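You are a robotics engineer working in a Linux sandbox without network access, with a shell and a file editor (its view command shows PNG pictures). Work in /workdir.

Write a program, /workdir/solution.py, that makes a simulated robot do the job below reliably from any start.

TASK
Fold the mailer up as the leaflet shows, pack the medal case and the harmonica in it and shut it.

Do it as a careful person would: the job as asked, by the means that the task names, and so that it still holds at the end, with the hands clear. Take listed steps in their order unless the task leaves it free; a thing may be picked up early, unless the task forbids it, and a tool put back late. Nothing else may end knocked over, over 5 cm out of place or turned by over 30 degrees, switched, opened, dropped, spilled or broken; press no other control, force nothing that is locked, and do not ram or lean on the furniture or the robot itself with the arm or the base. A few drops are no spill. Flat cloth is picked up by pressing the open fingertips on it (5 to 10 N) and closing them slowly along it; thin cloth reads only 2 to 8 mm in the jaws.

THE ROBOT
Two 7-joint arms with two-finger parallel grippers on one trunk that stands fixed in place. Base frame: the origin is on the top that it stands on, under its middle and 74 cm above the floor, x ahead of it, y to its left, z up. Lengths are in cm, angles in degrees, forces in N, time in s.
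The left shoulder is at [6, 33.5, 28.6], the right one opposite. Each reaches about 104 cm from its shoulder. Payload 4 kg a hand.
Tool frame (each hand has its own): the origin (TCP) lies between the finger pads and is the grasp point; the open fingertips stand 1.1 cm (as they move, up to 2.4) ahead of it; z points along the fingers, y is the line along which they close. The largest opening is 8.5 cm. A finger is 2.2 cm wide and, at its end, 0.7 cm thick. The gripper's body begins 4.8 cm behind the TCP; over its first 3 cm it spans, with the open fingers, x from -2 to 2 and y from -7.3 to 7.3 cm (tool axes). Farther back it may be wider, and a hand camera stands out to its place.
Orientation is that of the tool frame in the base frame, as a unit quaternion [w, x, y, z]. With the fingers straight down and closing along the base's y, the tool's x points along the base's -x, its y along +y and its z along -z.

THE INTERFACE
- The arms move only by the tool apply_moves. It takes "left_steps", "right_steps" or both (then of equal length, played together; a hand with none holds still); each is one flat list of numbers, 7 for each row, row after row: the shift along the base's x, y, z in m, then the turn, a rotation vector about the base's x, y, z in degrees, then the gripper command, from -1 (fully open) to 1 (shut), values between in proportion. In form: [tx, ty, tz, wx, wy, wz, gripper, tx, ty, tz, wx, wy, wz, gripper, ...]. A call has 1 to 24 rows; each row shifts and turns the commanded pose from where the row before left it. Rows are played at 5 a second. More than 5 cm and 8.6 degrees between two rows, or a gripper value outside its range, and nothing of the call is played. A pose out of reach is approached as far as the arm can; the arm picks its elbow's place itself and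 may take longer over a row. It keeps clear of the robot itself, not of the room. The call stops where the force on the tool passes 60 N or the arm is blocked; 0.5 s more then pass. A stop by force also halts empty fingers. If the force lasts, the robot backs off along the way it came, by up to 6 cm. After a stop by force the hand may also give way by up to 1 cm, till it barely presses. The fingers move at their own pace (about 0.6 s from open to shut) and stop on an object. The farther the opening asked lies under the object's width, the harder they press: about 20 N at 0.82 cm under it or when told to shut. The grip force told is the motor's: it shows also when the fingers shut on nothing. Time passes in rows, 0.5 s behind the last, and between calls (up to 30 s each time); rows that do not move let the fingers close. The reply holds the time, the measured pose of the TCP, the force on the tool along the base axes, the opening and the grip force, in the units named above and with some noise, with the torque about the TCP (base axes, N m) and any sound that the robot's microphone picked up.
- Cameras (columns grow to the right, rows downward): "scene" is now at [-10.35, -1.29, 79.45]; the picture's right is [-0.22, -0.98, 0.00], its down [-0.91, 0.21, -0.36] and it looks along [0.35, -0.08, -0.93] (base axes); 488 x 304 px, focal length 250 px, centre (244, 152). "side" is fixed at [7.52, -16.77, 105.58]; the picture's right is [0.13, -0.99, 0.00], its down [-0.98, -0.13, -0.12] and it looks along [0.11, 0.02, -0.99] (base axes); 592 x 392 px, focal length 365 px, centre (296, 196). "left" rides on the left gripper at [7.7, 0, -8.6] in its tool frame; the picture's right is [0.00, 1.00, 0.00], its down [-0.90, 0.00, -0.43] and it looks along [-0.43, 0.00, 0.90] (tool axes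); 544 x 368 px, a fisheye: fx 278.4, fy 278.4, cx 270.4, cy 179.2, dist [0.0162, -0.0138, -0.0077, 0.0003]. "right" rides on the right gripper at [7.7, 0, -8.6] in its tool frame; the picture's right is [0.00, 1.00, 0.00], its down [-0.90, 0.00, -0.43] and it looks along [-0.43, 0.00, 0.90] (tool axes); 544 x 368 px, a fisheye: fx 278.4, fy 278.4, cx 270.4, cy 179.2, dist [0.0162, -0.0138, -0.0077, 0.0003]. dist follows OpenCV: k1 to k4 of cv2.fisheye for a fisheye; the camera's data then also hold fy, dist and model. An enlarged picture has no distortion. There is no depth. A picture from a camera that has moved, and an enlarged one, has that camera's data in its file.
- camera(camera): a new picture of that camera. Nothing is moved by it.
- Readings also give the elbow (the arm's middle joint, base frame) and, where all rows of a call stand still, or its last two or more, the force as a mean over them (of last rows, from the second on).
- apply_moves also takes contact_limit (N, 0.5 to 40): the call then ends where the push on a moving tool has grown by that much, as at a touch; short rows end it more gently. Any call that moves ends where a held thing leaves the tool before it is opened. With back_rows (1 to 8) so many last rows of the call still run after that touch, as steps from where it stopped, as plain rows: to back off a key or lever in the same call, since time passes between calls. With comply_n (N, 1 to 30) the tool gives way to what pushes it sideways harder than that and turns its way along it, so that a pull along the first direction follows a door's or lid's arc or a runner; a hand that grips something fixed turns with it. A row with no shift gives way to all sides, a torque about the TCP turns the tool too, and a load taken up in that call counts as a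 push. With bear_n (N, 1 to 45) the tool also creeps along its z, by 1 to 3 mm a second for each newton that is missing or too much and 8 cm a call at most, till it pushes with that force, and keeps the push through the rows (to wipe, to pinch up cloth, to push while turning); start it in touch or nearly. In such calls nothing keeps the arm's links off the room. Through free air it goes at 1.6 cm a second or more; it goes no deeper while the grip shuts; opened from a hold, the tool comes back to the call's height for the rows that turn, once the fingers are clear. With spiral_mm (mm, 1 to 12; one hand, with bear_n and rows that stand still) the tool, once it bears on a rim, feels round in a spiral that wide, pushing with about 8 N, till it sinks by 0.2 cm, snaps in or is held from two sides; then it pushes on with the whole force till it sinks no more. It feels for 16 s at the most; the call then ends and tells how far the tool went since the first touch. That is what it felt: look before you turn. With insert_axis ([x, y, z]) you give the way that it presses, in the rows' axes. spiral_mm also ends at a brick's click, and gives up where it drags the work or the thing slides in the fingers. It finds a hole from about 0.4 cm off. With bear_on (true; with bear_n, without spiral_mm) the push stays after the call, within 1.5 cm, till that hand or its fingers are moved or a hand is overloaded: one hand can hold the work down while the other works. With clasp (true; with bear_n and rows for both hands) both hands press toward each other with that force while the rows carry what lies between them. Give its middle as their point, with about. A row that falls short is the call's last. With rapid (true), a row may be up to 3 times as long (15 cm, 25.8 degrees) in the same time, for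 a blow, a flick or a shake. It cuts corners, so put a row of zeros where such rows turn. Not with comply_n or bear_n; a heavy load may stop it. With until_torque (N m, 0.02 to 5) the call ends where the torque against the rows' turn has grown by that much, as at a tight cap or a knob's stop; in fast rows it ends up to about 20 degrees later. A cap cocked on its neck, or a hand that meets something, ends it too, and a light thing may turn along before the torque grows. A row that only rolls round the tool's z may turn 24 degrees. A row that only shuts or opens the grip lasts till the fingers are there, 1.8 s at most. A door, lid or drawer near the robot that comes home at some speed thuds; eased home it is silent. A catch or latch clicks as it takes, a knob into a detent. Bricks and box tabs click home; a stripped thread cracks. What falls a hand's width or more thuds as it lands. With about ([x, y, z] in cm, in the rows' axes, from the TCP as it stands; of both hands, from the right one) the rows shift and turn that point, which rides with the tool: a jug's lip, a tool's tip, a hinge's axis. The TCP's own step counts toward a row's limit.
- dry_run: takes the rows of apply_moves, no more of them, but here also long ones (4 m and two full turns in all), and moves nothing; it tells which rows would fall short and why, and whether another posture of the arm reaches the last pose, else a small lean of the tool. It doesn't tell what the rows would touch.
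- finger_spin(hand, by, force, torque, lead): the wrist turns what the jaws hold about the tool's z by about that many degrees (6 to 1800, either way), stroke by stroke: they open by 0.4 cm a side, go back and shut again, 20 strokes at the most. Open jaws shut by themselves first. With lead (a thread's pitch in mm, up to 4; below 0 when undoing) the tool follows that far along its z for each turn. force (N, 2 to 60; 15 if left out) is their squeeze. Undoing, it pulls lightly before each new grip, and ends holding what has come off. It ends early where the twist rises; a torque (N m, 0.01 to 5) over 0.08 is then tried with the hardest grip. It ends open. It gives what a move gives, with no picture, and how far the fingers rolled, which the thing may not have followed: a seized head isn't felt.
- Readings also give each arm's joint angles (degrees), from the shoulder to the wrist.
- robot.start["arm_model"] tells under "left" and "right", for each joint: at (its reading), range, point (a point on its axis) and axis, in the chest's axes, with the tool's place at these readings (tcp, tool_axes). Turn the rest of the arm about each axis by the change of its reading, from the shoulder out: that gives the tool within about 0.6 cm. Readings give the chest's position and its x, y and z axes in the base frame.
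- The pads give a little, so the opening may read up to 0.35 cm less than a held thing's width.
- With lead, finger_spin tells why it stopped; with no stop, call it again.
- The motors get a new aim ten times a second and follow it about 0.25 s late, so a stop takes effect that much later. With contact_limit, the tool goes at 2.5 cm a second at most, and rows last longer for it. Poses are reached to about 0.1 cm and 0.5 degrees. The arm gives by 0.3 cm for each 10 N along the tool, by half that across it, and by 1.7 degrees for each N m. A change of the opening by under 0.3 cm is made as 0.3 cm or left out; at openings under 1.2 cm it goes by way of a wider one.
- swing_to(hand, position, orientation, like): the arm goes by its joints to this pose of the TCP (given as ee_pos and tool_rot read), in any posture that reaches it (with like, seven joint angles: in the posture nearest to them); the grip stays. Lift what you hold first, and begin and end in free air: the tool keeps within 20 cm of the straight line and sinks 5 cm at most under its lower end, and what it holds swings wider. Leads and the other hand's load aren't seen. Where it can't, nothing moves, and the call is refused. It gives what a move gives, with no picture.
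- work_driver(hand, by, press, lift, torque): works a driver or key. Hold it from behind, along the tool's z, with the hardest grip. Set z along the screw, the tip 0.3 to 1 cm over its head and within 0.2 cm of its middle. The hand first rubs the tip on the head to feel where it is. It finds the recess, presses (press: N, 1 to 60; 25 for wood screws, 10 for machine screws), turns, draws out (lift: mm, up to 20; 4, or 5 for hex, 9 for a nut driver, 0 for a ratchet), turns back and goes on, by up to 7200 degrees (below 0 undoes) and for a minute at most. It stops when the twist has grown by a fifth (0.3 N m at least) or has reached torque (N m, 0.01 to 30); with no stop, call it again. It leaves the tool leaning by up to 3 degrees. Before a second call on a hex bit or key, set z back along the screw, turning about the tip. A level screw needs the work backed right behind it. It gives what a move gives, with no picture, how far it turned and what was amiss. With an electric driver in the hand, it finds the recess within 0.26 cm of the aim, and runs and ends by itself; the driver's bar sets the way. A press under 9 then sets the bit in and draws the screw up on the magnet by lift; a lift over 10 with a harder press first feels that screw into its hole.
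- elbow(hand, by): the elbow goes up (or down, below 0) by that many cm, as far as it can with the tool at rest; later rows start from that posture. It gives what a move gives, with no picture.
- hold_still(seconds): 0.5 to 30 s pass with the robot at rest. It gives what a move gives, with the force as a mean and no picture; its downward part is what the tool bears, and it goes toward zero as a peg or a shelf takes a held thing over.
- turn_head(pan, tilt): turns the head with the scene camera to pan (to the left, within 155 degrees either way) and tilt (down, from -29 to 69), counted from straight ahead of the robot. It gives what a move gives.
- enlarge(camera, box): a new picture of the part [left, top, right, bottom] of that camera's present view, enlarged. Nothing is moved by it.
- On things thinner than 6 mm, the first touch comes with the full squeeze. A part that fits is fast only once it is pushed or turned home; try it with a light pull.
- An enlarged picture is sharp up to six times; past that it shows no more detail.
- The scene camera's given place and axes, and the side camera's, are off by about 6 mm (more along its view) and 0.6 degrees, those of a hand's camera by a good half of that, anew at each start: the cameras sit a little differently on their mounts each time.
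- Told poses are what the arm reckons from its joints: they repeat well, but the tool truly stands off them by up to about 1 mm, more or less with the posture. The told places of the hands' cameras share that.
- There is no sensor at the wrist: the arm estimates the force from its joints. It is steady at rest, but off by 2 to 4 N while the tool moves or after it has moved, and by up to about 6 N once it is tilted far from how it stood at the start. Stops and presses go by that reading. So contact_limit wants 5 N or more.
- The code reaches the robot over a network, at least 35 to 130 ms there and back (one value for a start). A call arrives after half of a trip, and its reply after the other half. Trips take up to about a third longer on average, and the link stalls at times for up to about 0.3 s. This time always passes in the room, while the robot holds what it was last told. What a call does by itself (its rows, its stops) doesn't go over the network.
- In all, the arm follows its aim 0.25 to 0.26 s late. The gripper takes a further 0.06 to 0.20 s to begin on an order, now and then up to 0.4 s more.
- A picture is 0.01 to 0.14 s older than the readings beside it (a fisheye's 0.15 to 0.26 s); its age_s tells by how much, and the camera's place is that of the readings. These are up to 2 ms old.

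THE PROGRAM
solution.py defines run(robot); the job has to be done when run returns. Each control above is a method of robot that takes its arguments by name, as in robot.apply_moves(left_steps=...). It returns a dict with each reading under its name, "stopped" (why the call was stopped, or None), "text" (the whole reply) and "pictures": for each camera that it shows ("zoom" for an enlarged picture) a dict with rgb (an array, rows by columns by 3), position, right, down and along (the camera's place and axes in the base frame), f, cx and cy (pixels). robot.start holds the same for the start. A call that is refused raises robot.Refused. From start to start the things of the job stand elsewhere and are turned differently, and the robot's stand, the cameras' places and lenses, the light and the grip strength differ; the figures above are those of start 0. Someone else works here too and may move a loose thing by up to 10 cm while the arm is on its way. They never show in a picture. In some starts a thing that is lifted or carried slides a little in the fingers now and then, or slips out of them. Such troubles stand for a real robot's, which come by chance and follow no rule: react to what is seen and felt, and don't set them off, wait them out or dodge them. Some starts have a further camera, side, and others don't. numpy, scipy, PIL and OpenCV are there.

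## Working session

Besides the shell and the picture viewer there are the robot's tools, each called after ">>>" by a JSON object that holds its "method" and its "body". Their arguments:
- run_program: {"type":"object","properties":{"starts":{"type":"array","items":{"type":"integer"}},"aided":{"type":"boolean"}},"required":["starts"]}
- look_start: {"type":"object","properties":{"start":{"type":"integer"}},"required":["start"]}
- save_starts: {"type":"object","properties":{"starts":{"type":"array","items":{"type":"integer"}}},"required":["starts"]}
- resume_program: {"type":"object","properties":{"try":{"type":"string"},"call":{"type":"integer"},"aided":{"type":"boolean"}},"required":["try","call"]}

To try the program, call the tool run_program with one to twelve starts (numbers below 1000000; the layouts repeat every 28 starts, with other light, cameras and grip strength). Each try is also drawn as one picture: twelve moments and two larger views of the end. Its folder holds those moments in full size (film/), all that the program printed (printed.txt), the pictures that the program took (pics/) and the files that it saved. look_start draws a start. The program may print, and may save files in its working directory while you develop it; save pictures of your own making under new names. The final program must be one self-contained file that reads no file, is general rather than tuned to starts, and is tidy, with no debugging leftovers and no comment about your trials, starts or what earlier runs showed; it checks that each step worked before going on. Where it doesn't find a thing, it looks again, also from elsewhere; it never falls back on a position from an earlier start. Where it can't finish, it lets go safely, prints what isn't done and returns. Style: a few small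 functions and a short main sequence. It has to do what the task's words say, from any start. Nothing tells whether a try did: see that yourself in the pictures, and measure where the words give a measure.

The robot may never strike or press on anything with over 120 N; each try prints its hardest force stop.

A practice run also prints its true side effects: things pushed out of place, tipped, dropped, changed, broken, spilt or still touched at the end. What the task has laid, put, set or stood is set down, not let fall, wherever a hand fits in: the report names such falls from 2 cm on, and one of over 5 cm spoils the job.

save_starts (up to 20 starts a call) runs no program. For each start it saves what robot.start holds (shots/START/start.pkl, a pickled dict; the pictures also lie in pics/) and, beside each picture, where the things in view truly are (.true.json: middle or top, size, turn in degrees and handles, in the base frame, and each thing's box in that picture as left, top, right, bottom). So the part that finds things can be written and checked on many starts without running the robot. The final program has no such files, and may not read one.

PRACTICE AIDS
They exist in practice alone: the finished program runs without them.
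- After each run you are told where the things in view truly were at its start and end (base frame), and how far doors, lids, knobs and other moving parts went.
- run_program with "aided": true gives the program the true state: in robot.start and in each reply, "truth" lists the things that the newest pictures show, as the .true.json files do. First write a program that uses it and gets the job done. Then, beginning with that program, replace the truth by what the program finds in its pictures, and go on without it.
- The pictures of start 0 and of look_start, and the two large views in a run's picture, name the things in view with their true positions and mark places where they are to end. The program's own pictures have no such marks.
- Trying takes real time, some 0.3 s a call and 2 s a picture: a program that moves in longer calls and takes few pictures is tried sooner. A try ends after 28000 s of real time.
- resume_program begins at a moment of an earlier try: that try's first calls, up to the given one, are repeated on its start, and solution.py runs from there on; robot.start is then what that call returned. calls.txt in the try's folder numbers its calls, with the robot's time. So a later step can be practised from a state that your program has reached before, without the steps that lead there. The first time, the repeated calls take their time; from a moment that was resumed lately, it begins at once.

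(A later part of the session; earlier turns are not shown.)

>>> {"method": "run_program", "body": {"starts": [151,153,154,158,160,182,186,179,149,142,152,148], "aided": true}}

```text
start 151: the program ran to its end; ended at 421 s after 179 calls; force stops 1, the hardest at 60 N; side effects: none; picture: runs/129_start151/film.png
truly, at the start (base frame, cm): mailer middle [13.1, -11.4, 0.2], turned -83.0 degrees; medal case middle [10.9, 16.7, 1.0], turned -35.0 degrees; mailer inside top [13.5, -11.4, 0.3], turned -83.0 degrees; harmonica middle [4.9, -48.4, 1.0], turned 44.0 degrees; mailer tuck flap middle [38.6, -8.2, 0.2], turned to -0.0 degrees (shut 90.0, open 0.0); dock leaflet middle [51.8, -35.1, 13.3], turned 90.0 degrees; mailer leaflet middle [47.2, 14.9, 13.3], turned -75.0 degrees; mailer left lid wing middle [29.1, 1.2, 0.2], turned to 0.0 degrees (shut 90.0, open 0.0); mailer lid middle [30.4, -9.2, 0.2], turned to -0.0 degrees (shut 90.0, open 0.0); mailer back wall middle [21.8, -10.3, 0.2], turned to -0.0 degrees (shut 90.0, open 0.0); mailer right lid wing middle [31.7, -19.7, 0.2], turned to 0.0 degrees (shut 90.0, open 0.0); mailer left back ear middle [20.2, 1.1, 0.2], turned to 0.0 degrees (shut 90.0, open 0.0); desktop drive middle [74.0, -46.0, 8.4], turned 180.0 degrees; desktop drive middle [74.0, -39.0, 8.4], turned 0.0 degrees; mailer right back ear middle [23.1, -21.7, 0.2], turned to 0.0 degrees (shut 90.0, open 0.0); mailer left outer wall middle [11.5, 1.0, 0.2], turned to -0.0 degrees (shut 90.0, open 0.0)
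truly, at the end (base frame, cm): mailer middle [9.3, -7.4, 0.2], turned -89.0 degrees; medal case middle [27.9, -43.9, 1.0], turned -60.0 degrees; mailer inside top [9.7, -7.4, 0.3], turned -89.0 degrees; harmonica middle [4.9, -48.4, 1.0], turned 44.0 degrees; fan vane middle [31.5, 56.3, 3.0], turned -90.0 degrees; mailer left inner wall middle [9.1, 12.0, 0.2], turned to 0.0 degrees (shut 90.0, open 0.0); mailer left lid wing middle [24.5, 3.3, 7.0], turned to 0.8 degrees (shut 90.0, open 0.0); mailer leaflet middle [47.2, 14.9, 13.3], turned -75.0 degrees; mailer left wall top middle [9.1, 8.5, 0.2], turned to -0.0 degrees (shut 90.0, open 0.0); mailer left back ear middle [17.3, 4.2, 1.9], turned to 0.9 degrees (shut 90.0, open 0.0); fan vane middle [38.5, 56.3, 3.0], turned -90.0 degrees; mailer left outer wall middle [9.2, 5.1, 0.2], turned to -0.0 degrees (shut 90.0, open 0.0); fan vane middle [45.5, 56.3, 3.0], turned -90.0 degrees; vane holder middle [38.5, 62.5, 1.3], turned -90.0 degrees; mailer left front ear middle [0.5, 3.9, 0.2], turned to 0.0 degrees (shut 90.0, open 0.0); mailer tuck flap middle [30.8, -7.1, 12.3], turned to 19.1 degrees (shut 90.0, open 0.0)
truly, parts that move: mailer tuck flap turns from 90 (shut) to 0 (open) degrees: -0 at the start, -0 to 44 on the way, 19.1 at the end; mailer left lid wing turns from 90 (shut) to 0 (open) degrees: 0 at the start, 0 to 0.9 on the way, 0.8 at the end; mailer lid turns from 90 (shut) to 0 (open) degrees: -0 at the start, -0.3 to 12.5 on the way, -0.3 at the end; mailer back wall turns from 90 (shut) to 0 (open) degrees: -0 at the start, -0.1 to 77.3 on the way, 35.3 at the end; mailer right lid wing turns from 90 (shut) to 0 (open) degrees: 0 at the start, 0 to 1 on the way, 1 at the end; mailer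 left back ear turns from 90 (shut) to 0 (open) degrees: 0 at the start, 0 to 1 on the way, 0.9 at the end; mailer right back ear turns from 90 (shut) to 0 (open) degrees: 0 at the start, 0 to 1.1 on the way, 1 at the end; mailer left outer wall turns from 90 (shut) to 0 (open) degrees: -0 at the start, -0.1 to 0.1 on the way, -0 at the end

start 153: the program ran to its end; ended at 1635 s after 649 calls; force stops 0; side effects: none; picture: runs/129_start153/film.png
truly, at the start (base frame, cm): mailer middle [3.0, -16.8, 0.2], turned -81.0 degrees; medal case middle [16.2, 8.4, 1.0], turned 24.0 degrees; mailer inside top [3.4, -16.7, 0.3], turned -81.0 degrees; harmonica middle [17.8, -37.8, 1.0], turned -71.0 degrees; dock leaflet middle [46.9, -40.0, 13.3], turned 90.0 degrees; mailer leaflet middle [41.8, 13.1, 13.3], turned -96.0 degrees; mailer tuck flap middle [28.4, -12.9, 0.2], turned to -0.0 degrees (shut 90.0, open 0.0); mailer left lid wing middle [18.7, -3.8, 0.2], turned to 0.0 degrees (shut 90.0, open 0.0); mailer lid middle [20.2, -14.2, 0.2], turned to -0.0 degrees (shut 90.0, open 0.0); desktop drive middle [69.0, -51.0, 8.4], turned 180.0 degrees; mailer right lid wing middle [21.9, -24.6, 0.2], turned to 0.0 degrees (shut 90.0, open 0.0); laptop drive middle [66.0, 6.0, 6.0], turned 0.0 degrees; desktop drive middle [69.0, -44.0, 8.4], turned 0.0 degrees; mailer left back ear middle [9.8, -4.1, 0.2], turned to 0.0 degrees (shut 90.0, open 0.0); mailer back wall middle [11.7, -15.5, 0.2], turned to -0.0 degrees (shut 90.0, open 0.0); laptop drive middle [66.0, 12.0, 6.0], turned 180.0 degrees
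truly, at the end (base frame, cm): mailer middle [21.8, -0.1, 0.2], turned -90.0 degrees; medal case middle [22.3, 0.1, 1.3], turned -180.0 degrees; mailer inside top [22.2, -0.1, 0.3], turned -90.0 degrees; harmonica middle [20.2, -0.5, 3.2], turned 90.0 degrees; fan vane middle [26.5, 63.7, 3.0], turned 90.0 degrees; fan vane middle [33.5, 63.7, 3.0], turned 90.0 degrees; fan vane middle [26.5, 51.3, 3.0], turned -90.0 degrees; vane holder middle [33.5, 57.5, 1.3], turned -90.0 degrees; fan vane middle [33.5, 51.3, 3.0], turned -90.0 degrees; pyramid base middle [31.0, 85.0, 1.1], turned -90.0 degrees; fan vane middle [40.5, 63.7, 3.0], turned 90.0 degrees; fan vane middle [40.5, 51.3, 3.0], turned -90.0 degrees
truly, parts that move: mailer tuck flap turns from 90 (shut) to 0 (open) degrees: -0 at the start, -0 to 112.2 on the way, 88.1 at the end; mailer left lid wing turns from 90 (shut) to 0 (open) degrees: 0 at the start, -12.9 to 172 on the way, 103.3 at the end; mailer lid turns from 90 (shut) to 0 (open) degrees: -0 at the start, -3.8 to 91.5 on the way, 91.5 at the end; mailer right lid wing turns from 90 (shut) to 0 (open) degrees: 0 at the start, 0 to 172 on the way, 103 at the end; mailer left back ear turns from 90 (shut) to 0 (open) degrees: 0 at the start, -26.1 to 168.8 on the way, 89.5 at the end; mailer back wall turns from 90 (shut) to 0 (open) degrees: -0 at the start, -0.1 to 147.1 on the way, 90.9 at the end; mailer right inner wall turns from 90 (shut) to 0 (open) degrees: 0 at the start, 0 to 110.3 on the way, 90.2 at the end; mailer right wall top turns from 90 (shut) to 0 (open) degrees: 0 at the start, -2.3 to 97.6 on the way, 89.1 at the end

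start 154: the program ran to its end; ended at 1625 s after 649 calls; force stops 0; side effects: none; picture: runs/129_start154/film.png
truly, at the start (base frame, cm): mailer middle [2.1, -15.8, 0.2], turned -85.0 degrees; medal case middle [16.5, 14.1, 1.0], turned -167.0 degrees; mailer inside top [2.5, -15.8, 0.3], turned -85.0 degrees; harmonica middle [19.5, -53.4, 1.0], turned 141.0 degrees; mailer leaflet middle [44.0, 6.0, 13.3], turned -82.0 degrees; laptop drive middle [66.0, 6.0, 6.0], turned 0.0 degrees; laptop drive middle [66.0, 12.0, 6.0], turned 180.0 degrees; wiping dock middle [66.0, -18.0, 3.1], turned 90.0 degrees; dock leaflet middle [46.9, -40.0, 13.3], turned 90.0 degrees; memory stick middle [75.0, 4.5, 4.6], turned 180.0 degrees; memory stick middle [75.0, 9.0, 4.6], turned 0.0 degrees; stick holder middle [69.0, 11.0, 1.5], turned 90.0 degrees; memory stick middle [75.0, 13.5, 4.6], turned 0.0 degrees; memory stick middle [75.0, 18.0, 4.6], turned 180.0 degrees; mailer tuck flap middle [27.7, -13.5, 0.2], turned to -0.0 degrees (shut 90.0, open 0.0); desktop drive middle [69.0, -51.0, 8.4], turned 180.0 degrees
truly, at the end (base frame, cm): mailer middle [21.8, -0.2, 0.2], turned -88.0 degrees; medal case middle [22.0, 0.2, 1.3], turned -178.0 degrees; mailer inside top [22.2, -0.2, 0.3], turned -88.0 degrees; harmonica middle [20.2, -0.4, 3.2], turned -88.0 degrees; fan vane middle [26.5, 63.7, 3.0], turned 90.0 degrees; fan vane middle [33.5, 63.7, 3.0], turned 90.0 degrees; fan vane middle [26.5, 51.3, 3.0], turned -90.0 degrees; vane holder middle [33.5, 57.5, 1.3], turned -90.0 degrees; fan vane middle [33.5, 51.3, 3.0], turned -90.0 degrees; pyramid base middle [31.0, 85.0, 1.1], turned -90.0 degrees; fan vane middle [40.5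, 63.7, 3.0], turned 90.0 degrees; fan vane middle [40.5, 51.3, 3.0], turned -90.0 degrees
truly, parts that move: mailer tuck flap turns from 90 (shut) to 0 (open) degrees: -0 at the start, -0 to 112.3 on the way, 88.1 at the end; mailer right inner wall turns from 90 (shut) to 0 (open) degrees: 0 at the start, 0 to 107.9 on the way, 97.1 at the end; mailer right wall top turns from 90 (shut) to 0 (open) degrees: 0 at the start, -2.3 to 95.5 on the way, 82.2 at the end; mailer right lid wing turns from 90 (shut) to 0 (open) degrees: 0 at the start, 0 to 172 on the way, 103.2 at the end; mailer right back ear turns from 90 (shut) to 0 (open) degrees: 0 at the start, -26 to 157.8 on the way, 89.5 at the end; mailer right outer wall turns from 90 (shut) to 0 (open) degrees: -0 at the start, -0.2 to 90.5 on the way, 89.6 at the end; mailer lid turns from 90 (shut) to 0 (open) degrees: -0 at the start, -4 to 91.5 on the way, 91.5 at the end; mailer back wall turns from 90 (shut) to 0 (open) degrees: -0 at the start, -0.1 to 147.1 on the way, 90.9 at the end

start 158: the program ran to its end; ended at 1212 s after 490 calls; force stops 1, the hardest at 60 N; side effects: none; picture: runs/129_start158/film.png
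truly, at the start (base frame, cm): mailer middle [22.6, 25.7, 0.2], turned 109.0 degrees; medal case middle [16.4, -7.2, 1.0], turned 168.0 degrees; mailer inside top [22.2, 25.6, 0.3], turned 109.0 degrees; harmonica middle [15.6, 59.1, 1.0], turned 149.0 degrees; mailer left inner wall middle [29.0, 7.4, 0.2], turned to 0.0 degrees (shut 90.0, open 0.0); mailer left wall top middle [27.8, 10.6, 0.2], turned to 0.0 degrees (shut 90.0, open 0.0); mailer left front ear middle [34.6, 17.7, 0.2], turned to -0.0 degrees (shut 90.0, open 0.0); mailer left outer wall middle [26.7, 13.9, 0.2], turned to -0.0 degrees (shut 90.0, open 0.0); mailer left back ear middle [18.2, 12.0, 0.2], turned to 0.0 degrees (shut 90.0, open 0.0); mailer front wall middle [30.9, 28.6, 0.2], turned to 0.0 degrees (shut 90.0, open 0.0); mailer left lid wing middle [9.5, 10.0, 0.2], turned to 0.0 degrees (shut 90.0, open 0.0); mailer back wall middle [14.3, 22.8, 0.2], turned to -0.0 degrees (shut 90.0, open 0.0); mailer lid middle [6.1, 20.0, 0.2], turned to -0.0 degrees (shut 90.0, open 0.0); mailer right front ear middle [27.0, 39.4, 0.2], turned to -0.0 degrees (shut 90.0, open 0.0); mailer right inner wall middle [16.2, 44.0, 0.2], turned to 0.0 degrees (shut 90.0, open 0.0); mailer right outer wall middle [18.5, 37.5, 0.2], turned to -0.0 degrees (shut 90.0, open 0.0)
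truly, at the end (base frame, cm): mailer middle [21.7, 0.1, 0.2], turned -90.0 degrees; medal case middle [21.9, -0.1, 1.3], turned 1.0 degrees; mailer inside top [22.1, 0.1, 0.3], turned -90.0 degrees; harmonica middle [20.0, 0.9, 3.2], turned -92.0 degrees; fan vane middle [-1.5, -58.7, 3.0], turned -90.0 degrees; fan vane middle [-8.5, -58.7, 3.0], turned -90.0 degrees; pyramid base middle [-6.0, -80.0, 1.1], turned 90.0 degrees; fan vane middle [-1.5, -46.3, 3.0], turned 90.0 degrees; vane holder middle [-8.5, -52.5, 1.3], turned 90.0 degrees; fan vane middle [-15.5, -58.7, 3.0], turned -90.0 degrees; fan vane middle [-8.5, -46.3, 3.0], turned 90.0 degrees; fan vane middle [-15.5, -46.3, 3.0], turned 90.0 degrees
truly, parts that move: mailer left inner wall turns from 90 (shut) to 0 (open) degrees: 0 at the start, -0.1 to 103.6 on the way, 97 at the end; mailer left wall top turns from 90 (shut) to 0 (open) degrees: 0 at the start, -2 to 97.7 on the way, 82.3 at the end; mailer left front ear turns from 90 (shut) to 0 (open) degrees: -0 at the start, -17.1 to 166.7 on the way, 89.5 at the end; mailer left outer wall turns from 90 (shut) to 0 (open) degrees: -0 at the start, -0.2 to 90.5 on the way, 89.6 at the end; mailer left back ear turns from 90 (shut) to 0 (open) degrees: 0 at the start, -24.1 to 164.9 on the way, 89.5 at the end; mailer front wall turns from 90 (shut) to 0 (open) degrees: 0 at the start, 0 to 144.1 on the way, 89.4 at the end; mailer left lid wing turns from 90 (shut) to 0 (open) degrees: 0 at the start, -4 to 172 on the way, 103.3 at the end; mailer back wall turns from 90 (shut) to 0 (open) degrees: -0 at the start, -0 to 146.4 on the way, 90.8 at the end

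start 160: the program ran to its end; ended at 1298 s after 550 calls; force stops 0; side effects: none; picture: runs/129_start160/film.png
truly, at the start (base frame, cm): mailer middle [20.8, 5.3, 0.2], turned 119.0 degrees; medal case middle [5.0, -18.7, 1.0], turned -76.0 degrees; mailer inside top [20.4, 5.1, 0.3], turned 119.0 degrees; harmonica middle [19.0, 31.7, 1.0], turned 33.0 degrees; mailer left front ear middle [33.9, -0.6, 0.2], turned to -0.0 degrees (shut 90.0, open 0.0); mailer left outer wall middle [26.8, -5.7, 0.2], turned to -0.0 degrees (shut 90.0, open 0.0); mailer left wall top middle [28.5, -8.7, 0.2], turned to 0.0 degrees (shut 90.0, open 0.0); mailer front wall middle [28.5, 9.5, 0.2], turned to 0.0 degrees (shut 90.0, open 0.0); mailer left inner wall middle [30.1, -11.7, 0.2], turned to 0.0 degrees (shut 90.0, open 0.0); mailer left back ear middle [18.7, -9.0, 0.2], turned to 0.0 degrees (shut 90.0, open 0.0); mailer right front ear middle [22.9, 19.5, 0.2], turned to -0.0 degrees (shut 90.0, open 0.0); mailer back wall middle [13.1, 1.0, 0.2], turned to -0.0 degrees (shut 90.0, open 0.0); mailer right outer wall middle [14.8, 16.2, 0.2], turned to -0.0 degrees (shut 90.0, open 0.0); mailer left lid wing middle [10.5, -12.3, 0.2], turned to 0.0 degrees (shut 90.0, open 0.0); mailer right wall top middle [13.1, 19.3, 0.2], turned to 0.0 degrees (shut 90.0, open 0.0); mailer right back ear middle [7.7, 11.2, 0.2], turned to 0.0 degrees (shut 90.0, open 0.0)
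truly, at the end (base frame, cm): mailer middle [22.1, 0.3, 0.2], turned -87.0 degrees; medal case middle [22.3, 0.6, 1.3], turned -178.0 degrees; mailer inside top [22.5, 0.3, 0.3], turned -87.0 degrees; harmonica middle [20.3, 0.6, 3.2], turned -89.0 degrees; fan vane middle [-1.5, -66.3, 3.0], turned 90.0 degrees; fan vane middle [-1.5, -78.7, 3.0], turned -90.0 degrees; fan vane middle [-8.5, -66.3, 3.0], turned 90.0 degrees; vane holder middle [-8.5, -72.5, 1.3], turned 90.0 degrees; fan vane middle [-8.5, -78.7, 3.0], turned -90.0 degrees; fan vane middle [-15.5, -66.3, 3.0], turned 90.0 degrees; pyramid base middle [-6.0, -100.0, 1.1], turned 90.0 degrees
truly, parts that move: mailer left front ear turns from 90 (shut) to 0 (open) degrees: -0 at the start, -16.9 to 165.7 on the way, 89.5 at the end; mailer left outer wall turns from 90 (shut) to 0 (open) degrees: -0 at the start, -0.1 to 90.5 on the way, 89.6 at the end; mailer left wall top turns from 90 (shut) to 0 (open) degrees: 0 at the start, -1.9 to 97.7 on the way, 81.3 at the end; mailer front wall turns from 90 (shut) to 0 (open) degrees: 0 at the start, 0 to 144 on the way, 89.4 at the end; mailer left inner wall turns from 90 (shut) to 0 (open) degrees: 0 at the start, 0 to 108.6 on the way, 98 at the end; mailer left back ear turns from 90 (shut) to 0 (open) degrees: 0 at the start, -23.1 to 164.8 on the way, 89.5 at the end; mailer right front ear turns from 90 (shut) to 0 (open) degrees: -0 at the start, -16.9 to 155.8 on the way, 89.5 at the end; mailer back wall turns from 90 (shut) to 0 (open) degrees: -0 at the start, -0 to 146.1 on the way, 90.9 at the end

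start 182: the program ran to its end; ended at 1589 s after 638 calls; force stops 0; side effects: none; picture: runs/129_start182/film.png
truly, at the start (base frame, cm): mailer middle [2.1, -15.8, 0.2], turned -85.0 degrees; medal case middle [16.5, 14.1, 1.0], turned -167.0 degrees; mailer inside top [2.5, -15.8, 0.3], turned -85.0 degrees; harmonica middle [19.5, -53.4, 1.0], turned 141.0 degrees; mailer leaflet middle [44.0, 6.0, 13.3], turned -82.0 degrees; laptop drive middle [66.0, 6.0, 6.0], turned 0.0 degrees; wiping dock middle [66.0, -18.0, 3.1], turned 90.0 degrees; laptop drive middle [66.0, 12.0, 6.0], turned 180.0 degrees; memory stick middle [75.0, 4.5, 4.6], turned 180.0 degrees; memory stick middle [75.0, 9.0, 4.6], turned 0.0 degrees; stick holder middle [69.0, 11.0, 1.5], turned 90.0 degrees; memory stick middle [75.0, 13.5, 4.6], turned 0.0 degrees; dock leaflet middle [46.9, -40.0, 13.3], turned 90.0 degrees; memory stick middle [75.0, 18.0, 4.6], turned 180.0 degrees; mailer tuck flap middle [27.7, -13.5, 0.2], turned to -0.0 degrees (shut 90.0, open 0.0); mailer right inner wall middle [3.8, -35.1, 0.2], turned to 0.0 degrees (shut 90.0, open 0.0)
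truly, at the end (base frame, cm): mailer middle [22.0, 0.0, 0.2], turned -89.0 degrees; medal case middle [21.7, 0.2, 1.3], turned -179.0 degrees; mailer inside top [22.4, 0.0, 0.3], turned -89.0 degrees; harmonica middle [20.1, 0.3, 3.2], turned -89.0 degrees; fan vane middle [26.5, 63.7, 3.0], turned 90.0 degrees; fan vane middle [33.5, 63.7, 3.0], turned 90.0 degrees; fan vane middle [26.5, 51.3, 3.0], turned -90.0 degrees; vane holder middle [33.5, 57.5, 1.3], turned -90.0 degrees; fan vane middle [33.5, 51.3, 3.0], turned -90.0 degrees; pyramid base middle [31.0, 85.0, 1.1], turned -90.0 degrees; fan vane middle [40.5, 63.7, 3.0], turned 90.0 degrees; fan vane middle [40.5, 51.3, 3.0], turned -90.0 degrees
truly, parts that move: mailer tuck flap turns from 90 (shut) to 0 (open) degrees: -0 at the start, -0 to 110 on the way, 88.1 at the end; mailer right inner wall turns from 90 (shut) to 0 (open) degrees: 0 at the start, 0 to 109.5 on the way, 93.8 at the end; mailer right wall top turns from 90 (shut) to 0 (open) degrees: 0 at the start, -1.8 to 96.4 on the way, 85.5 at the end; mailer right lid wing turns from 90 (shut) to 0 (open) degrees: 0 at the start, 0 to 172 on the way, 103.2 at the end; mailer right back ear turns from 90 (shut) to 0 (open) degrees: 0 at the start, -22.2 to 156.6 on the way, 89.5 at the end; mailer right outer wall turns from 90 (shut) to 0 (open) degrees: -0 at the start, -0.1 to 90.5 on the way, 89.6 at the end; mailer lid turns from 90 (shut) to 0 (open) degrees: -0 at the start, -4.4 to 91.5 on the way, 91.5 at the end; mailer back wall turns from 90 (shut) to 0 (open) degrees: -0 at the start, -0.1 to 145.7 on the way, 91 at the end

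start 186: the program ran to its end; ended at 1175 s after 497 calls; force stops 0; side effects: none; picture: runs/129_start186/film.png
truly, at the start (base frame, cm): mailer middle [22.6, 25.7, 0.2], turned 109.0 degrees; medal case middle [16.4, -7.2, 1.0], turned 168.0 degrees; mailer inside top [22.2, 25.6, 0.3], turned 109.0 degrees; harmonica middle [15.7, 59.1, 1.0], turned 148.0 degrees; mailer left inner wall middle [29.0, 7.4, 0.2], turned to 0.0 degrees (shut 90.0, open 0.0); mailer left wall top middle [27.8, 10.6, 0.2], turned to 0.0 degrees (shut 90.0, open 0.0); mailer left front ear middle [34.6, 17.7, 0.2], turned to -0.0 degrees (shut 90.0, open 0.0); mailer left outer wall middle [26.7, 13.9, 0.2], turned to -0.0 degrees (shut 90.0, open 0.0); mailer left back ear middle [18.2, 12.0, 0.2], turned to 0.0 degrees (shut 90.0, open 0.0); mailer front wall middle [30.9, 28.6, 0.2], turned to 0.0 degrees (shut 90.0, open 0.0); mailer left lid wing middle [9.5, 10.0, 0.2], turned to 0.0 degrees (shut 90.0, open 0.0); mailer back wall middle [14.3, 22.8, 0.2], turned to -0.0 degrees (shut 90.0, open 0.0)
truly, at the end (base frame, cm): mailer middle [21.4, 0.0, 0.2], turned -91.0 degrees; medal case middle [21.6, 0.0, 1.3], turned -1.0 degrees; mailer inside top [21.8, 0.0, 0.3], turned -91.0 degrees; harmonica middle [23.9, 36.3, 1.4], turned -19.0 degrees; fan vane middle [-1.5, -58.7, 3.0], turned -90.0 degrees; fan vane middle [-8.5, -58.7, 3.0], turned -90.0 degrees; pyramid base middle [-6.0, -80.0, 1.1], turned 90.0 degrees; fan vane middle [-15.5, -58.7, 3.0], turned -90.0 degrees; fan vane middle [-1.5, -46.3, 3.0], turned 90.0 degrees; vane holder middle [-8.5, -52.5, 1.3], turned 90.0 degrees; fan vane middle [-8.5, -46.3, 3.0], turned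 90.0 degrees; fan vane middle [-15.5, -46.3, 3.0], turned 90.0 degrees; dock leaflet middle [-21.9, 45.0, 13.3], turned -90.0 degrees
truly, parts that move: mailer left inner wall turns from 90 (shut) to 0 (open) degrees: 0 at the start, -0.1 to 109.4 on the way, 97.5 at the end; mailer left wall top turns from 90 (shut) to 0 (open) degrees: 0 at the start, -2.4 to 97.8 on the way, 81.8 at the end; mailer left front ear turns from 90 (shut) to 0 (open) degrees: -0 at the start, -21.2 to 163.8 on the way, 90 at the end; mailer left outer wall turns from 90 (shut) to 0 (open) degrees: -0 at the start, -0.1 to 90.6 on the way, 89.6 at the end; mailer left back ear turns from 90 (shut) to 0 (open) degrees: 0 at the start, -23.7 to 166.8 on the way, 89.9 at the end; mailer front wall turns from 90 (shut) to 0 (open) degrees: 0 at the start, 0 to 145.7 on the way, 90.7 at the end; mailer left lid wing turns from 90 (shut) to 0 (open) degrees: 0 at the start, -3.7 to 0.8 on the way, -1.2 at the end; mailer back wall turns from 90 (shut) to 0 (open) degrees: -0 at the start, -0 to 146.3 on the way, 89.3 at the end

start 179: the program ran to its end; ended at 1345 s after 535 calls; force stops 0; side effects: none; picture: runs/129_start179/film.png
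truly, at the start (base frame, cm): mailer middle [13.1, -11.4, 0.2], turned -83.0 degrees; medal case middle [10.9, 16.7, 1.0], turned -35.0 degrees; mailer inside top [13.5, -11.4, 0.3], turned -83.0 degrees; harmonica middle [4.9, -48.4, 1.0], turned 44.0 degrees; mailer tuck flap middle [38.6, -8.2, 0.2], turned to -0.0 degrees (shut 90.0, open 0.0); mailer lid middle [30.4, -9.2, 0.2], turned to -0.0 degrees (shut 90.0, open 0.0); mailer leaflet middle [47.2, 14.8, 13.3], turned -75.0 degrees; mailer left lid wing middle [29.1, 1.2, 0.2], turned to 0.0 degrees (shut 90.0, open 0.0); mailer right lid wing middle [31.7, -19.7, 0.2], turned to 0.0 degrees (shut 90.0, open 0.0); mailer back wall middle [21.8, -10.3, 0.2], turned to -0.0 degrees (shut 90.0, open 0.0); mailer left back ear middle [20.2, 1.1, 0.2], turned to 0.0 degrees (shut 90.0, open 0.0); mailer right back ear middle [23.1, -21.7, 0.2], turned to 0.0 degrees (shut 90.0, open 0.0); dock leaflet middle [51.9, -35.0, 13.3], turned 90.0 degrees; mailer left outer wall middle [11.5, 1.0, 0.2], turned to -0.0 degrees (shut 90.0, open 0.0); mailer right outer wall middle [14.6, -23.8, 0.2], turned to -0.0 degrees (shut 90.0, open 0.0); mailer left wall top middle [11.1, 4.4, 0.2], turned to 0.0 degrees (shut 90.0, open 0.0)
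truly, at the end (base frame, cm): mailer middle [21.3, -0.1, 0.2], turned -90.0 degrees; medal case middle [17.9, 0.0, 4.6], turned 180.0 degrees; mailer inside top [21.7, -0.1, 0.3], turned -90.0 degrees; harmonica middle [4.9, -48.4, 1.0], turned 44.0 degrees; mailer tuck flap middle [26.0, -0.1, 20.1], turned to 16.8 degrees (shut 90.0, open 0.0); mailer lid middle [26.9, -0.1, 12.0], turned to -0.2 degrees (shut 90.0, open 0.0); mailer front wall middle [15.7, 0.0, 3.3], turned to 90.5 degrees (shut 90.0, open 0.0); mailer left wall top middle [21.4, 9.0, 6.5], turned to 82.5 degrees (shut 90.0, open 0.0); mailer right wall top middle [21.2, -9.1, 6.5], turned to 86.5 degrees (shut 90.0, open 0.0); mailer right lid wing middle [26.8, -10.6, 12.0], turned to 0.5 degrees (shut 90.0, open 0.0); mailer left lid wing middle [27.2, 10.4, 12.0], turned to -5.7 degrees (shut 90.0, open 0.0); mailer left front ear middle [18.3, 9.0, 3.1], turned to 89.8 degrees (shut 90.0, open 0.0); mailer right front ear middle [18.1, -9.0, 3.1], turned to 89.5 degrees (shut 90.0, open 0.0); mailer left inner wall middle [21.4, 8.6, 3.4], turned to 96.8 degrees (shut 90.0, open 0.0); mailer right inner wall middle [21.2, -8.7, 3.4], turned to 92.9 degrees (shut 90.0, open 0.0); mailer left outer wall middle [21.4, 9.3, 3.3], turned to 89.6 degrees (shut 90.0, open 0.0)
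truly, parts that move: mailer tuck flap turns from 90 (shut) to 0 (open) degrees: -0 at the start, -0 to 42 on the way, 16.8 at the end; mailer lid turns from 90 (shut) to 0 (open) degrees: -0 at the start, -1.7 to 12.8 on the way, -0.2 at the end; mailer left lid wing turns from 90 (shut) to 0 (open) degrees: 0 at the start, -17.4 to 1 on the way, -5.7 at the end; mailer right lid wing turns from 90 (shut) to 0 (open) degrees: 0 at the start, 0 to 1 on the way, 0.5 at the end; mailer back wall turns from 90 (shut) to 0 (open) degrees: -0 at the start, -0.1 to 146.2 on the way, 90.4 at the end; mailer left back ear turns from 90 (shut) to 0 (open) degrees: 0 at the start, -23.6 to 166.2 on the way, 89.9 at the end; mailer right back ear turns from 90 (shut) to 0 (open) degrees: 0 at the start, -23.6 to 157.9 on the way, 89.5 at the end; mailer left outer wall turns from 90 (shut) to 0 (open) degrees: -0 at the start, -0.8 to 90.4 on the way, 89.6 at the end

start 149: the program ran to its end; ended at 1648 s after 656 calls; force stops 0; side effects: none; picture: runs/129_start149/film.png
truly, at the start (base frame, cm): mailer middle [13.6, -1.1, 0.2], turned -99.0 degrees; medal case middle [18.5, 29.3, 1.0], turned 4.0 degrees; mailer inside top [14.0, -1.2, 0.3], turned -99.0 degrees; harmonica middle [16.6, -34.7, 1.0], turned -72.0 degrees; mailer leaflet middle [44.5, 22.6, 13.3], turned -70.0 degrees; dock leaflet middle [51.9, -25.0, 13.3], turned 90.0 degrees; mailer left lid wing middle [32.5, 6.4, 0.2], turned to 0.0 degrees (shut 90.0, open 0.0); mailer left back ear middle [24.0, 8.8, 0.2], turned to 0.0 degrees (shut 90.0, open 0.0); mailer right lid wing middle [29.1, -14.3, 0.2], turned to 0.0 degrees (shut 90.0, open 0.0); mailer tuck flap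 middle [39.0, -5.3, 0.2], turned to -0.0 degrees (shut 90.0, open 0.0); laptop drive middle [71.0, 21.0, 6.0], turned 0.0 degrees; mailer lid middle [30.8, -4.0, 0.2], turned to -0.0 degrees (shut 90.0, open 0.0); mailer left inner wall middle [16.7, 18.0, 0.2], turned to 0.0 degrees (shut 90.0, open 0.0); mailer left wall top middle [16.1, 14.6, 0.2], turned to 0.0 degrees (shut 90.0, open 0.0); mailer left outer wall middle [15.6, 11.2, 0.2], turned to -0.0 degrees (shut 90.0, open 0.0); mailer right back ear middle [20.3, -13.9, 0.2], turned to 0.0 degrees (shut 90.0, open 0.0)
truly, at the end (base frame, cm): mailer middle [21.7, 0.0, 0.2], turned -91.0 degrees; medal case middle [21.7, -0.3, 1.3], turned 179.0 degrees; mailer inside top [22.1, 0.0, 0.3], turned -91.0 degrees; harmonica middle [20.0, 0.1, 3.2], turned 89.0 degrees; fan vane middle [31.5, 66.3, 3.0], turned -90.0 degrees; fan vane middle [38.5, 66.3, 3.0], turned -90.0 degrees; vane holder middle [38.5, 72.5, 1.3], turned -90.0 degrees; fan vane middle [38.5, 78.7, 3.0], turned 90.0 degrees; fan vane middle [45.5, 66.3, 3.0], turned -90.0 degrees; fan vane middle [45.5, 78.7, 3.0], turned 90.0 degrees
truly, parts that move: mailer left lid wing turns from 90 (shut) to 0 (open) degrees: 0 at the start, -14.4 to 172 on the way, 103.3 at the end; mailer left back ear turns from 90 (shut) to 0 (open) degrees: 0 at the start, -24.5 to 168.5 on the way, 89.5 at the end; mailer right lid wing turns from 90 (shut) to 0 (open) degrees: 0 at the start, 0 to 172 on the way, 103 at the end; mailer tuck flap turns from 90 (shut) to 0 (open) degrees: -0 at the start, -0 to 112.5 on the way, 88.1 at the end; mailer lid turns from 90 (shut) to 0 (open) degrees: -0 at the start, -3.7 to 91.5 on the way, 91.5 at the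 end; mailer left inner wall turns from 90 (shut) to 0 (open) degrees: 0 at the start, 0 to 106.8 on the way, 94.8 at the end; mailer left wall top turns from 90 (shut) to 0 (open) degrees: 0 at the start, -2.5 to 97.4 on the way, 84.5 at the end; mailer left outer wall turns from 90 (shut) to 0 (open) degrees: -0 at the start, -2 to 90.6 on the way, 89.6 at the end

start 142: the program ran to its end; ended at 1565 s after 630 calls; force stops 0; side effects: none; picture: runs/129_start142/film.png
truly, at the start (base frame, cm): mailer middle [10.0, -15.2, 0.2], turned -81.0 degrees; medal case middle [23.0, 13.0, 1.0], turned 61.0 degrees; mailer inside top [10.4, -15.1, 0.3], turned -81.0 degrees; harmonica middle [20.7, -46.7, 1.0], turned -51.0 degrees; dock leaflet middle [51.9, -35.0, 13.3], turned 90.0 degrees; wiping dock middle [71.0, -13.0, 3.1], turned 90.0 degrees; mailer tuck flap middle [35.4, -11.2, 0.2], turned to -0.0 degrees (shut 90.0, open 0.0); laptop drive middle [71.0, 11.0, 6.0], turned 0.0 degrees; mailer leaflet middle [47.4, 19.2, 13.3], turned -94.0 degrees; mailer lid middle [27.2, -12.5, 0.2], turned to -0.0 degrees (shut 90.0, open 0.0); laptop drive middle [71.0, 17.0, 6.0], turned 180.0 degrees; mailer right lid wing middle [28.9, -22.9, 0.2], turned to 0.0 degrees (shut 90.0, open 0.0); mailer left lid wing middle [25.6, -2.1, 0.2], turned to 0.0 degrees (shut 90.0, open 0.0); memory stick middle [80.0, 9.5, 4.6], turned 180.0 degrees; mailer right inner wall middle [13.0, -34.4, 0.2], turned to 0.0 degrees (shut 90.0, open 0.0); desktop drive middle [74.0, -39.0, 8.4], turned 0.0 degrees
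truly, at the end (base frame, cm): mailer middle [21.7, -0.4, 0.2], turned -90.0 degrees; medal case middle [22.2, -0.5, 1.3], turned -179.0 degrees; mailer inside top [22.1, -0.4, 0.3], turned -90.0 degrees; harmonica middle [19.9, -0.4, 3.2], turned 91.0 degrees; fan vane middle [31.5, 68.7, 3.0], turned 90.0 degrees; fan vane middle [31.5, 56.3, 3.0], turned -90.0 degrees; fan vane middle [38.5, 68.7, 3.0], turned 90.0 degrees; vane holder middle [38.5, 62.5, 1.3], turned -90.0 degrees; fan vane middle [38.5, 56.3, 3.0], turned -90.0 degrees; fan vane middle [45.5, 68.7, 3.0], turned 90.0 degrees; pyramid base middle [36.0, 90.0, 1.1], turned -90.0 degrees; fan vane middle [45.5, 56.3, 3.0], turned -90.0 degrees
truly, parts that move: mailer tuck flap turns from 90 (shut) to 0 (open) degrees: -0 at the start, -0 to 113.1 on the way, 88.1 at the end; mailer lid turns from 90 (shut) to 0 (open) degrees: -0 at the start, -3.5 to 91.5 on the way, 91.5 at the end; mailer right lid wing turns from 90 (shut) to 0 (open) degrees: 0 at the start, 0 to 172 on the way, 103.2 at the end; mailer left lid wing turns from 90 (shut) to 0 (open) degrees: 0 at the start, -14.3 to 172 on the way, 103.3 at the end; mailer right inner wall turns from 90 (shut) to 0 (open) degrees: 0 at the start, 0 to 109.6 on the way, 94.6 at the end; mailer right wall top turns from 90 (shut) to 0 (open) degrees: 0 at the start, -2.4 to 97.7 on the way, 84.8 at the end; mailer left inner wall turns from 90 (shut) to 0 (open) degrees: 0 at the start, 0 to 109.2 on the way, 98.2 at the end; mailer left wall top turns from 90 (shut) to 0 (open) degrees: 0 at the start, -1.7 to 97.5 on the way, 81.1 at the end

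start 152: the program ran to its end; ended at 1345 s after 589 calls; force stops 0; side effects: none; picture: runs/129_start152/film.png
truly, at the start (base frame, cm): mailer middle [18.6, -1.0, 0.2], turned 65.0 degrees; medal case middle [23.7, -39.5, 1.0], turned -126.0 degrees; mailer inside top [18.3, -0.8, 0.3], turned 65.0 degrees; harmonica middle [8.6, 21.0, 1.0], turned 173.0 degrees; mailer right front ear middle [31.3, 5.8, 0.2], turned to -0.0 degrees (shut 90.0, open 0.0); mailer right inner wall middle [26.8, 16.6, 0.2], turned to -0.0 degrees (shut 90.0, open 0.0); mailer right wall top middle [25.4, 13.5, 0.2], turned to -0.0 degrees (shut 90.0, open 0.0); mailer right outer wall middle [23.9, 10.3, 0.2], turned to 0.0 degrees (shut 90.0, open 0.0); mailer front wall middle [26.6, -4.7, 0.2], turned to 0.0 degrees (shut 90.0, open 0.0); mailer right back ear middle [15.6, 13.1, 0.2], turned to 0.0 degrees (shut 90.0, open 0.0); mailer left front ear middle [21.6, -15.1, 0.2], turned to -0.0 degrees (shut 90.0, open 0.0); mailer back wall middle [10.6, 2.7, 0.2], turned to -0.0 degrees (shut 90.0, open 0.0); mailer left outer wall middle [13.4, -12.3, 0.2], turned to 0.0 degrees (shut 90.0, open 0.0)
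truly, at the end (base frame, cm): mailer middle [21.8, -0.1, 0.2], turned -90.0 degrees; medal case middle [22.1, -0.4, 1.3], turned 1.0 degrees; mailer inside top [22.2, -0.1, 0.3], turned -90.0 degrees; harmonica middle [19.7, -0.1, 3.2], turned -88.0 degrees; fan vane middle [-1.5, -76.3, 3.0], turned 90.0 degrees; fan vane middle [-8.5, -76.3, 3.0], turned 90.0 degrees; fan vane middle [-1.5, -88.7, 3.0], turned -90.0 degrees; vane holder middle [-8.5, -82.5, 1.3], turned 90.0 degrees; fan vane middle [-15.5, -76.3, 3.0], turned 90.0 degrees
truly, parts that move: mailer right front ear turns from 90 (shut) to 0 (open) degrees: -0 at the start, -18.9 to 154.4 on the way, 89.5 at the end; mailer right inner wall turns from 90 (shut) to 0 (open) degrees: -0 at the start, -0 to 110.1 on the way, 90.2 at the end; mailer right wall top turns from 90 (shut) to 0 (open) degrees: -0 at the start, -2 to 97.5 on the way, 89.1 at the end; mailer right outer wall turns from 90 (shut) to 0 (open) degrees: 0 at the start, -0.1 to 90.5 on the way, 89.6 at the end; mailer front wall turns from 90 (shut) to 0 (open) degrees: 0 at the start, 0 to 144.8 on the way, 89.4 at the end; mailer right back ear turns from 90 (shut) to 0 (open) degrees: 0 at the start, -22.3 to 157.2 on the way, 89.5 at the end; mailer left front ear turns from 90 (shut) to 0 (open) degrees: -0 at the start, -18.9 to 163.4 on the way, 89.5 at the end; mailer back wall turns from 90 (shut) to 0 (open) degrees: -0 at the start, -0 to 145.8 on the way, 90.9 at the end

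start 148: the program ran to its end; ended at 1243 s after 500 calls; force stops 0; side effects: none; picture: runs/129_start148/film.png
truly, at the start (base frame, cm): mailer middle [15.8, -5.2, 0.2], turned 56.0 degrees; medal case middle [24.4, -39.1, 1.0], turned -22.0 degrees; mailer inside top [15.5, -5.0, 0.3], turned 56.0 degrees; harmonica middle [20.5, 23.6, 1.0], turned 38.0 degrees; mailer right front ear middle [29.5, -0.6, 0.2], turned to -0.0 degrees (shut 90.0, open 0.0); mailer right inner wall middle [26.8, 10.8, 0.2], turned to 0.0 degrees (shut 90.0, open 0.0); mailer right wall top middle [24.9, 8.0, 0.2], turned to 0.0 degrees (shut 90.0, open 0.0); mailer right outer wall middle [22.9, 5.1, 0.2], turned to -0.0 degrees (shut 90.0, open 0.0); mailer front wall middle [23.0, -10.2, 0.2], turned to 0.0 degrees (shut 90.0, open 0.0); mailer right back ear middle [15.2, 9.2, 0.2], turned to 0.0 degrees (shut 90.0, open 0.0)
truly, at the end (base frame, cm): mailer middle [22.1, 0.0, 0.2], turned -88.0 degrees; medal case middle [22.5, -0.4, 1.3], turned -178.0 degrees; mailer inside top [22.5, 0.0, 0.3], turned -88.0 degrees; harmonica middle [19.9, -0.2, 3.2], turned -89.0 degrees; fan vane middle [-1.5, -76.3, 3.0], turned 90.0 degrees; fan vane middle [-8.5, -76.3, 3.0], turned 90.0 degrees; fan vane middle [-1.5, -88.7, 3.0], turned -90.0 degrees; vane holder middle [-8.5, -82.5, 1.3], turned 90.0 degrees; fan vane middle [-15.5, -76.3, 3.0], turned 90.0 degrees
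truly, parts that move: mailer right front ear turns from 90 (shut) to 0 (open) degrees: -0 at the start, -17.4 to 159.1 on the way, 89.5 at the end; mailer right inner wall turns from 90 (shut) to 0 (open) degrees: 0 at the start, 0 to 109.2 on the way, 94.5 at the end; mailer right wall top turns from 90 (shut) to 0 (open) degrees: 0 at the start, -2.3 to 97.7 on the way, 84.8 at the end; mailer right outer wall turns from 90 (shut) to 0 (open) degrees: -0 at the start, -0.3 to 90.6 on the way, 89.6 at the end; mailer front wall turns from 90 (shut) to 0 (open) degrees: 0 at the start, 0 to 144.2 on the way, 89.4 at the end; mailer right back ear turns from 90 (shut) to 0 (open) degrees: 0 at the start, -22.9 to 156.2 on the way, 89.5 at the end; mailer left front ear turns from 90 (shut) to 0 (open) degrees: -0 at the start, -17.4 to 167.6 on the way, 89.5 at the end; mailer left inner wall turns from 90 (shut) to 0 (open) degrees: 0 at the start, -0.1 to 109.4 on the way, 98.2 at the end
```

```bash
cd /workdir; dev/sm 12 170 | grep -v "EYE!"
```

```text
== 129_start142
#1 t=1 l[53.6, -9.4, 33.2] F[2, 1, 0] g8.5 j42,58,4,3,-4,118,138 sw22 e33,9,51 r[38.6, -49.4, 34.0] F[-1, -1, -1] g8.5 j8,8,42,92,-5,82,-146 sw-8 e12,-33,70 left hand OOR
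CAL err(0.07,0.13,-0.2) 
  ! RETRY the lid cannot be lifted
CAL err(0.04,0.12,0.3) 
#630 t1565 close_box D=92 RIW=95 TF=88
DONE 1565.1 cpu 256.1
== 129_start148
#49 t108 SEES right False harm (16.0,-58.0,0) err(0.90,-0.10,1.0) z1.0 tilt0
CAL err(-0.03,0.12,-0.4) 
#500 t1243 close_box D=92 TF=88
DONE 1242.8 cpu 174.6
== 129_start149
#64 t=123 r[22.7, -39.5, 16.1] F[1, -1, 0] g1.4 j-62,13,-35,126,-1,63,128 sw9 e10,-41,70 heard: thud stopped in row 12 (right hand): the held thing left the tool; the com
CAL err(0.01,-0.02,-0.2) 
  ! RETRY the lid cannot be lifted
CAL err(-0.03,0.07,0.1) 
#656 t1648 close_box D=92 TF=88
DONE 1647.7 cpu 257.8
== 129_start151
CAL err(0.10,0.04,0.1) 
#157 t=369 l[2.6, 12.4, 0.4] F[1, 0, 8] g7.0 j75,36,-25,141,38,17,127 sw16 e13,9,63 stopped in row 9 (left hand): FORCE at 60 N ; the
#171 t=409 l[20.8, 32.6, 12.1] F[1, -2, 0] g6.9 j-32,92,-129,135,41,113,176 sw122 e41,57,28 left hand OOR: row 19 (row 19: the arm would meet the robot's body; short by 1
  ! RETRY the way of the left hand is blocked
#172 t=410 l[20.7, 32.6, 19.0] F[0, 0, -1] g6.9 j-30,88,-134,124,30,117,176 sw124 e41,56,30 left hand OOR: row 3 (row 3: joint 6, 7 at its end (1 is at the shoulder); sho
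  ! RETRY the way of the left hand is blocked
#173 t=411 l[20.5, 32.5, 20.3] F[0, 0, -1] g6.9 j-31,87,-134,122,29,117,175 sw123 e41,56,31 left hand OOR: row 1 (row 1: joint 6, 7 at its end (1 is at the shoulder); sho
Trouble: the way of the left hand is blocked ['run', 'do_job', 'g', 'stand_lid_up', 'g', 'drag_to', 'rest', 'reach', 'tries']
#174 t=412 l[20.8, 32.5, 20.8] F[0, 0, -1] g8.5 j-31,87,-134,122,29,117,175 sw123 e41,56,31
#175 t=413 l[20.8, 32.3, 21.2] F[0, -1, -1] g8.5 j-30,87,-134,122,28,117,175 sw123 e41,56,31 left hand OOR: row 2 (row 2: joint 6, 7 at its end (1 is at the shoulder); sh
== 129_start152
  ! RETRY the harmonica is not put aside
CAL err(0.15,0.06,-0.3) 
#437 t=1009 r[18.5, -23.4, 10.1] F[-1, -1, 0] g1.4 j59,12,3,140,12,43,5 sw-0 e11,-26,70 heard: thud stopped in row 13 (right hand): the held thing left the tool; the comm
  ! stretch right 24.6
#444 t1019 SEES scene False harm (5.7,-50.5,59) err(-9.90,-25.58,-19.0) z1.0 tilt180
  ! RETRY the harmonica is not packed
#589 t1344 close_box D=92 TF=88
DONE 1344.4 cpu 195.6
== 129_start153
CAL err(0.24,0.02,-0.2) 
#141 t=302 l[14.5, 29.2, 9.2] F[0, 1, 1] g8.5 j19,22,-11,142,6,44,119 sw5 e21,28,68 left hand OOR: row 9 (row 9: the arm would meet the robot's body; short by 0.7 cm and 
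  ! RETRY the way of the left hand is blocked
  ! RETRY the lid cannot be lifted
CAL err(0.05,-0.00,0.3) 
#568 t1425 SEES right False harm (27.7,-46.3,63) err(7.90,-45.84,-25.0) z7.9 tilt1
#649 t1635 close_box D=92 TF=88 harm=(20.2,-0.5,3.2,90.0,0)
DONE 1634.7 cpu 257.6
== 129_start154
#1 t=2 l[54.1, -3.7, 37.9] F[-3, 3, 0] g8.5 j37,51,-1,12,0,117,143 sw8 e32,14,55 r[36.1, -55.6, 40.1] F[-1, 0, 1] g8.5 j-19,8,22,79,-3,94,-139 sw-4 e12,-36,70 left hand O
CAL err(0.15,0.14,0.0) 
  ! RETRY the lid cannot be lifted
CAL err(0.17,-0.05,0.3) 
#649 t1625 close_box D=92 TF=88
DONE 1625.0 cpu 249.0
== 129_start158
CAL err(-0.03,-0.06,0.2) 
#341 t=876 r[16.9, -10.9, 0.4] F[-1, 0, 2] g0.9 j35,34,-22,140,17,11,94 sw13 e25,-20,64 stopped in row 1 (right hand): FORCE at 60 N ; th
#490 t1212 close_box D=92 TF=88
DONE 1211.5 cpu 172.2
== 129_start160
#37 t=91 l[12.3, -24.2, 9.9] F[0, -1, 0] g5.4 j81,42,-1,81,-2,52,-23 sw2 e11,5,60 left hand OOR: row 5 (row 5: the arm would meet the other arm; short by 0.9 cm and 2.0 d
  ! RETRY the way of the left hand is blocked
#39 t=93 l[12.4, -24.2, 11.0] F[1, -2, -3] g5.4 j81,41,-2,80,-2,53,-23 sw3 e11,6,60 left hand OOR: row 2 (row 2: the arm would meet the robot's body; short by 3.5 cm and 
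  ! RETRY the way of the left hand is blocked
#78 t148 SEES left False harm (28.0,42.0,0) err(1.30,0.10,-1.0) z1.0 tilt0
CAL err(0.00,-0.04,0.4) 
  ! RETRY the blank cannot be taken by its front wall
#550 t1298 close_box D=92 TF=88
DONE 1297.8 cpu 195.2
== 129_start179
CAL err(0.06,0.05,0.0) 
  ! RETRY the lid cannot be lifted
CAL err(0.03,0.10,0.3) 
Trouble: the mailer is not seen ['run', 'do_job', 'g', 'put_in', 'lower_into', 'box', 'box', 'tries']
== 129_start182
#1 t=1 l[53.9, -6.2, 36.1] F[0, 1, 0] g8.5 j38,54,-7,9,6,117,140 sw16 e33,12,54 r[6.2, -67.7, 36.6] F[0, 1, 0] g8.5 j-81,4,10,89,-1,86,-89 sw0 e6,-36,70 left hand OOR: ro
CAL err(0.16,-0.02,0.2) 
  ! RETRY the lid cannot be lifted
CAL err(0.05,0.02,0.3) 
#638 t1588 close_box D=92 TF=88
DONE 1588.5 cpu 255.5
== 129_start186
CAL err(-0.00,-0.22,0.0) 
#398 t=956 l[22.1, 42.7, 10.2] F[0, 0, 0] g1.4 j0,12,37,138,-9,42,-18 sw-8 e15,34,70 heard: thud stopped in row 15 (left hand): the held thing left the tool; the commande
  ! stretch left 24.3
#405 t966 SEES scene False harm (15.0,59.3,148) err(-7.77,16.12,52.0) z1.0 tilt0
  ! RETRY the harmonica is not packed
  ! stretch left 23.1
#443 t1047 SEES scene False harm (22.6,43.6,96) err(-1.28,7.27,-65.0) z1.4 tilt90
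Trouble: the harmonica is not seen ['run', 'do_job', 'g', 'put_in', 'find', 'find', 'tries']
```

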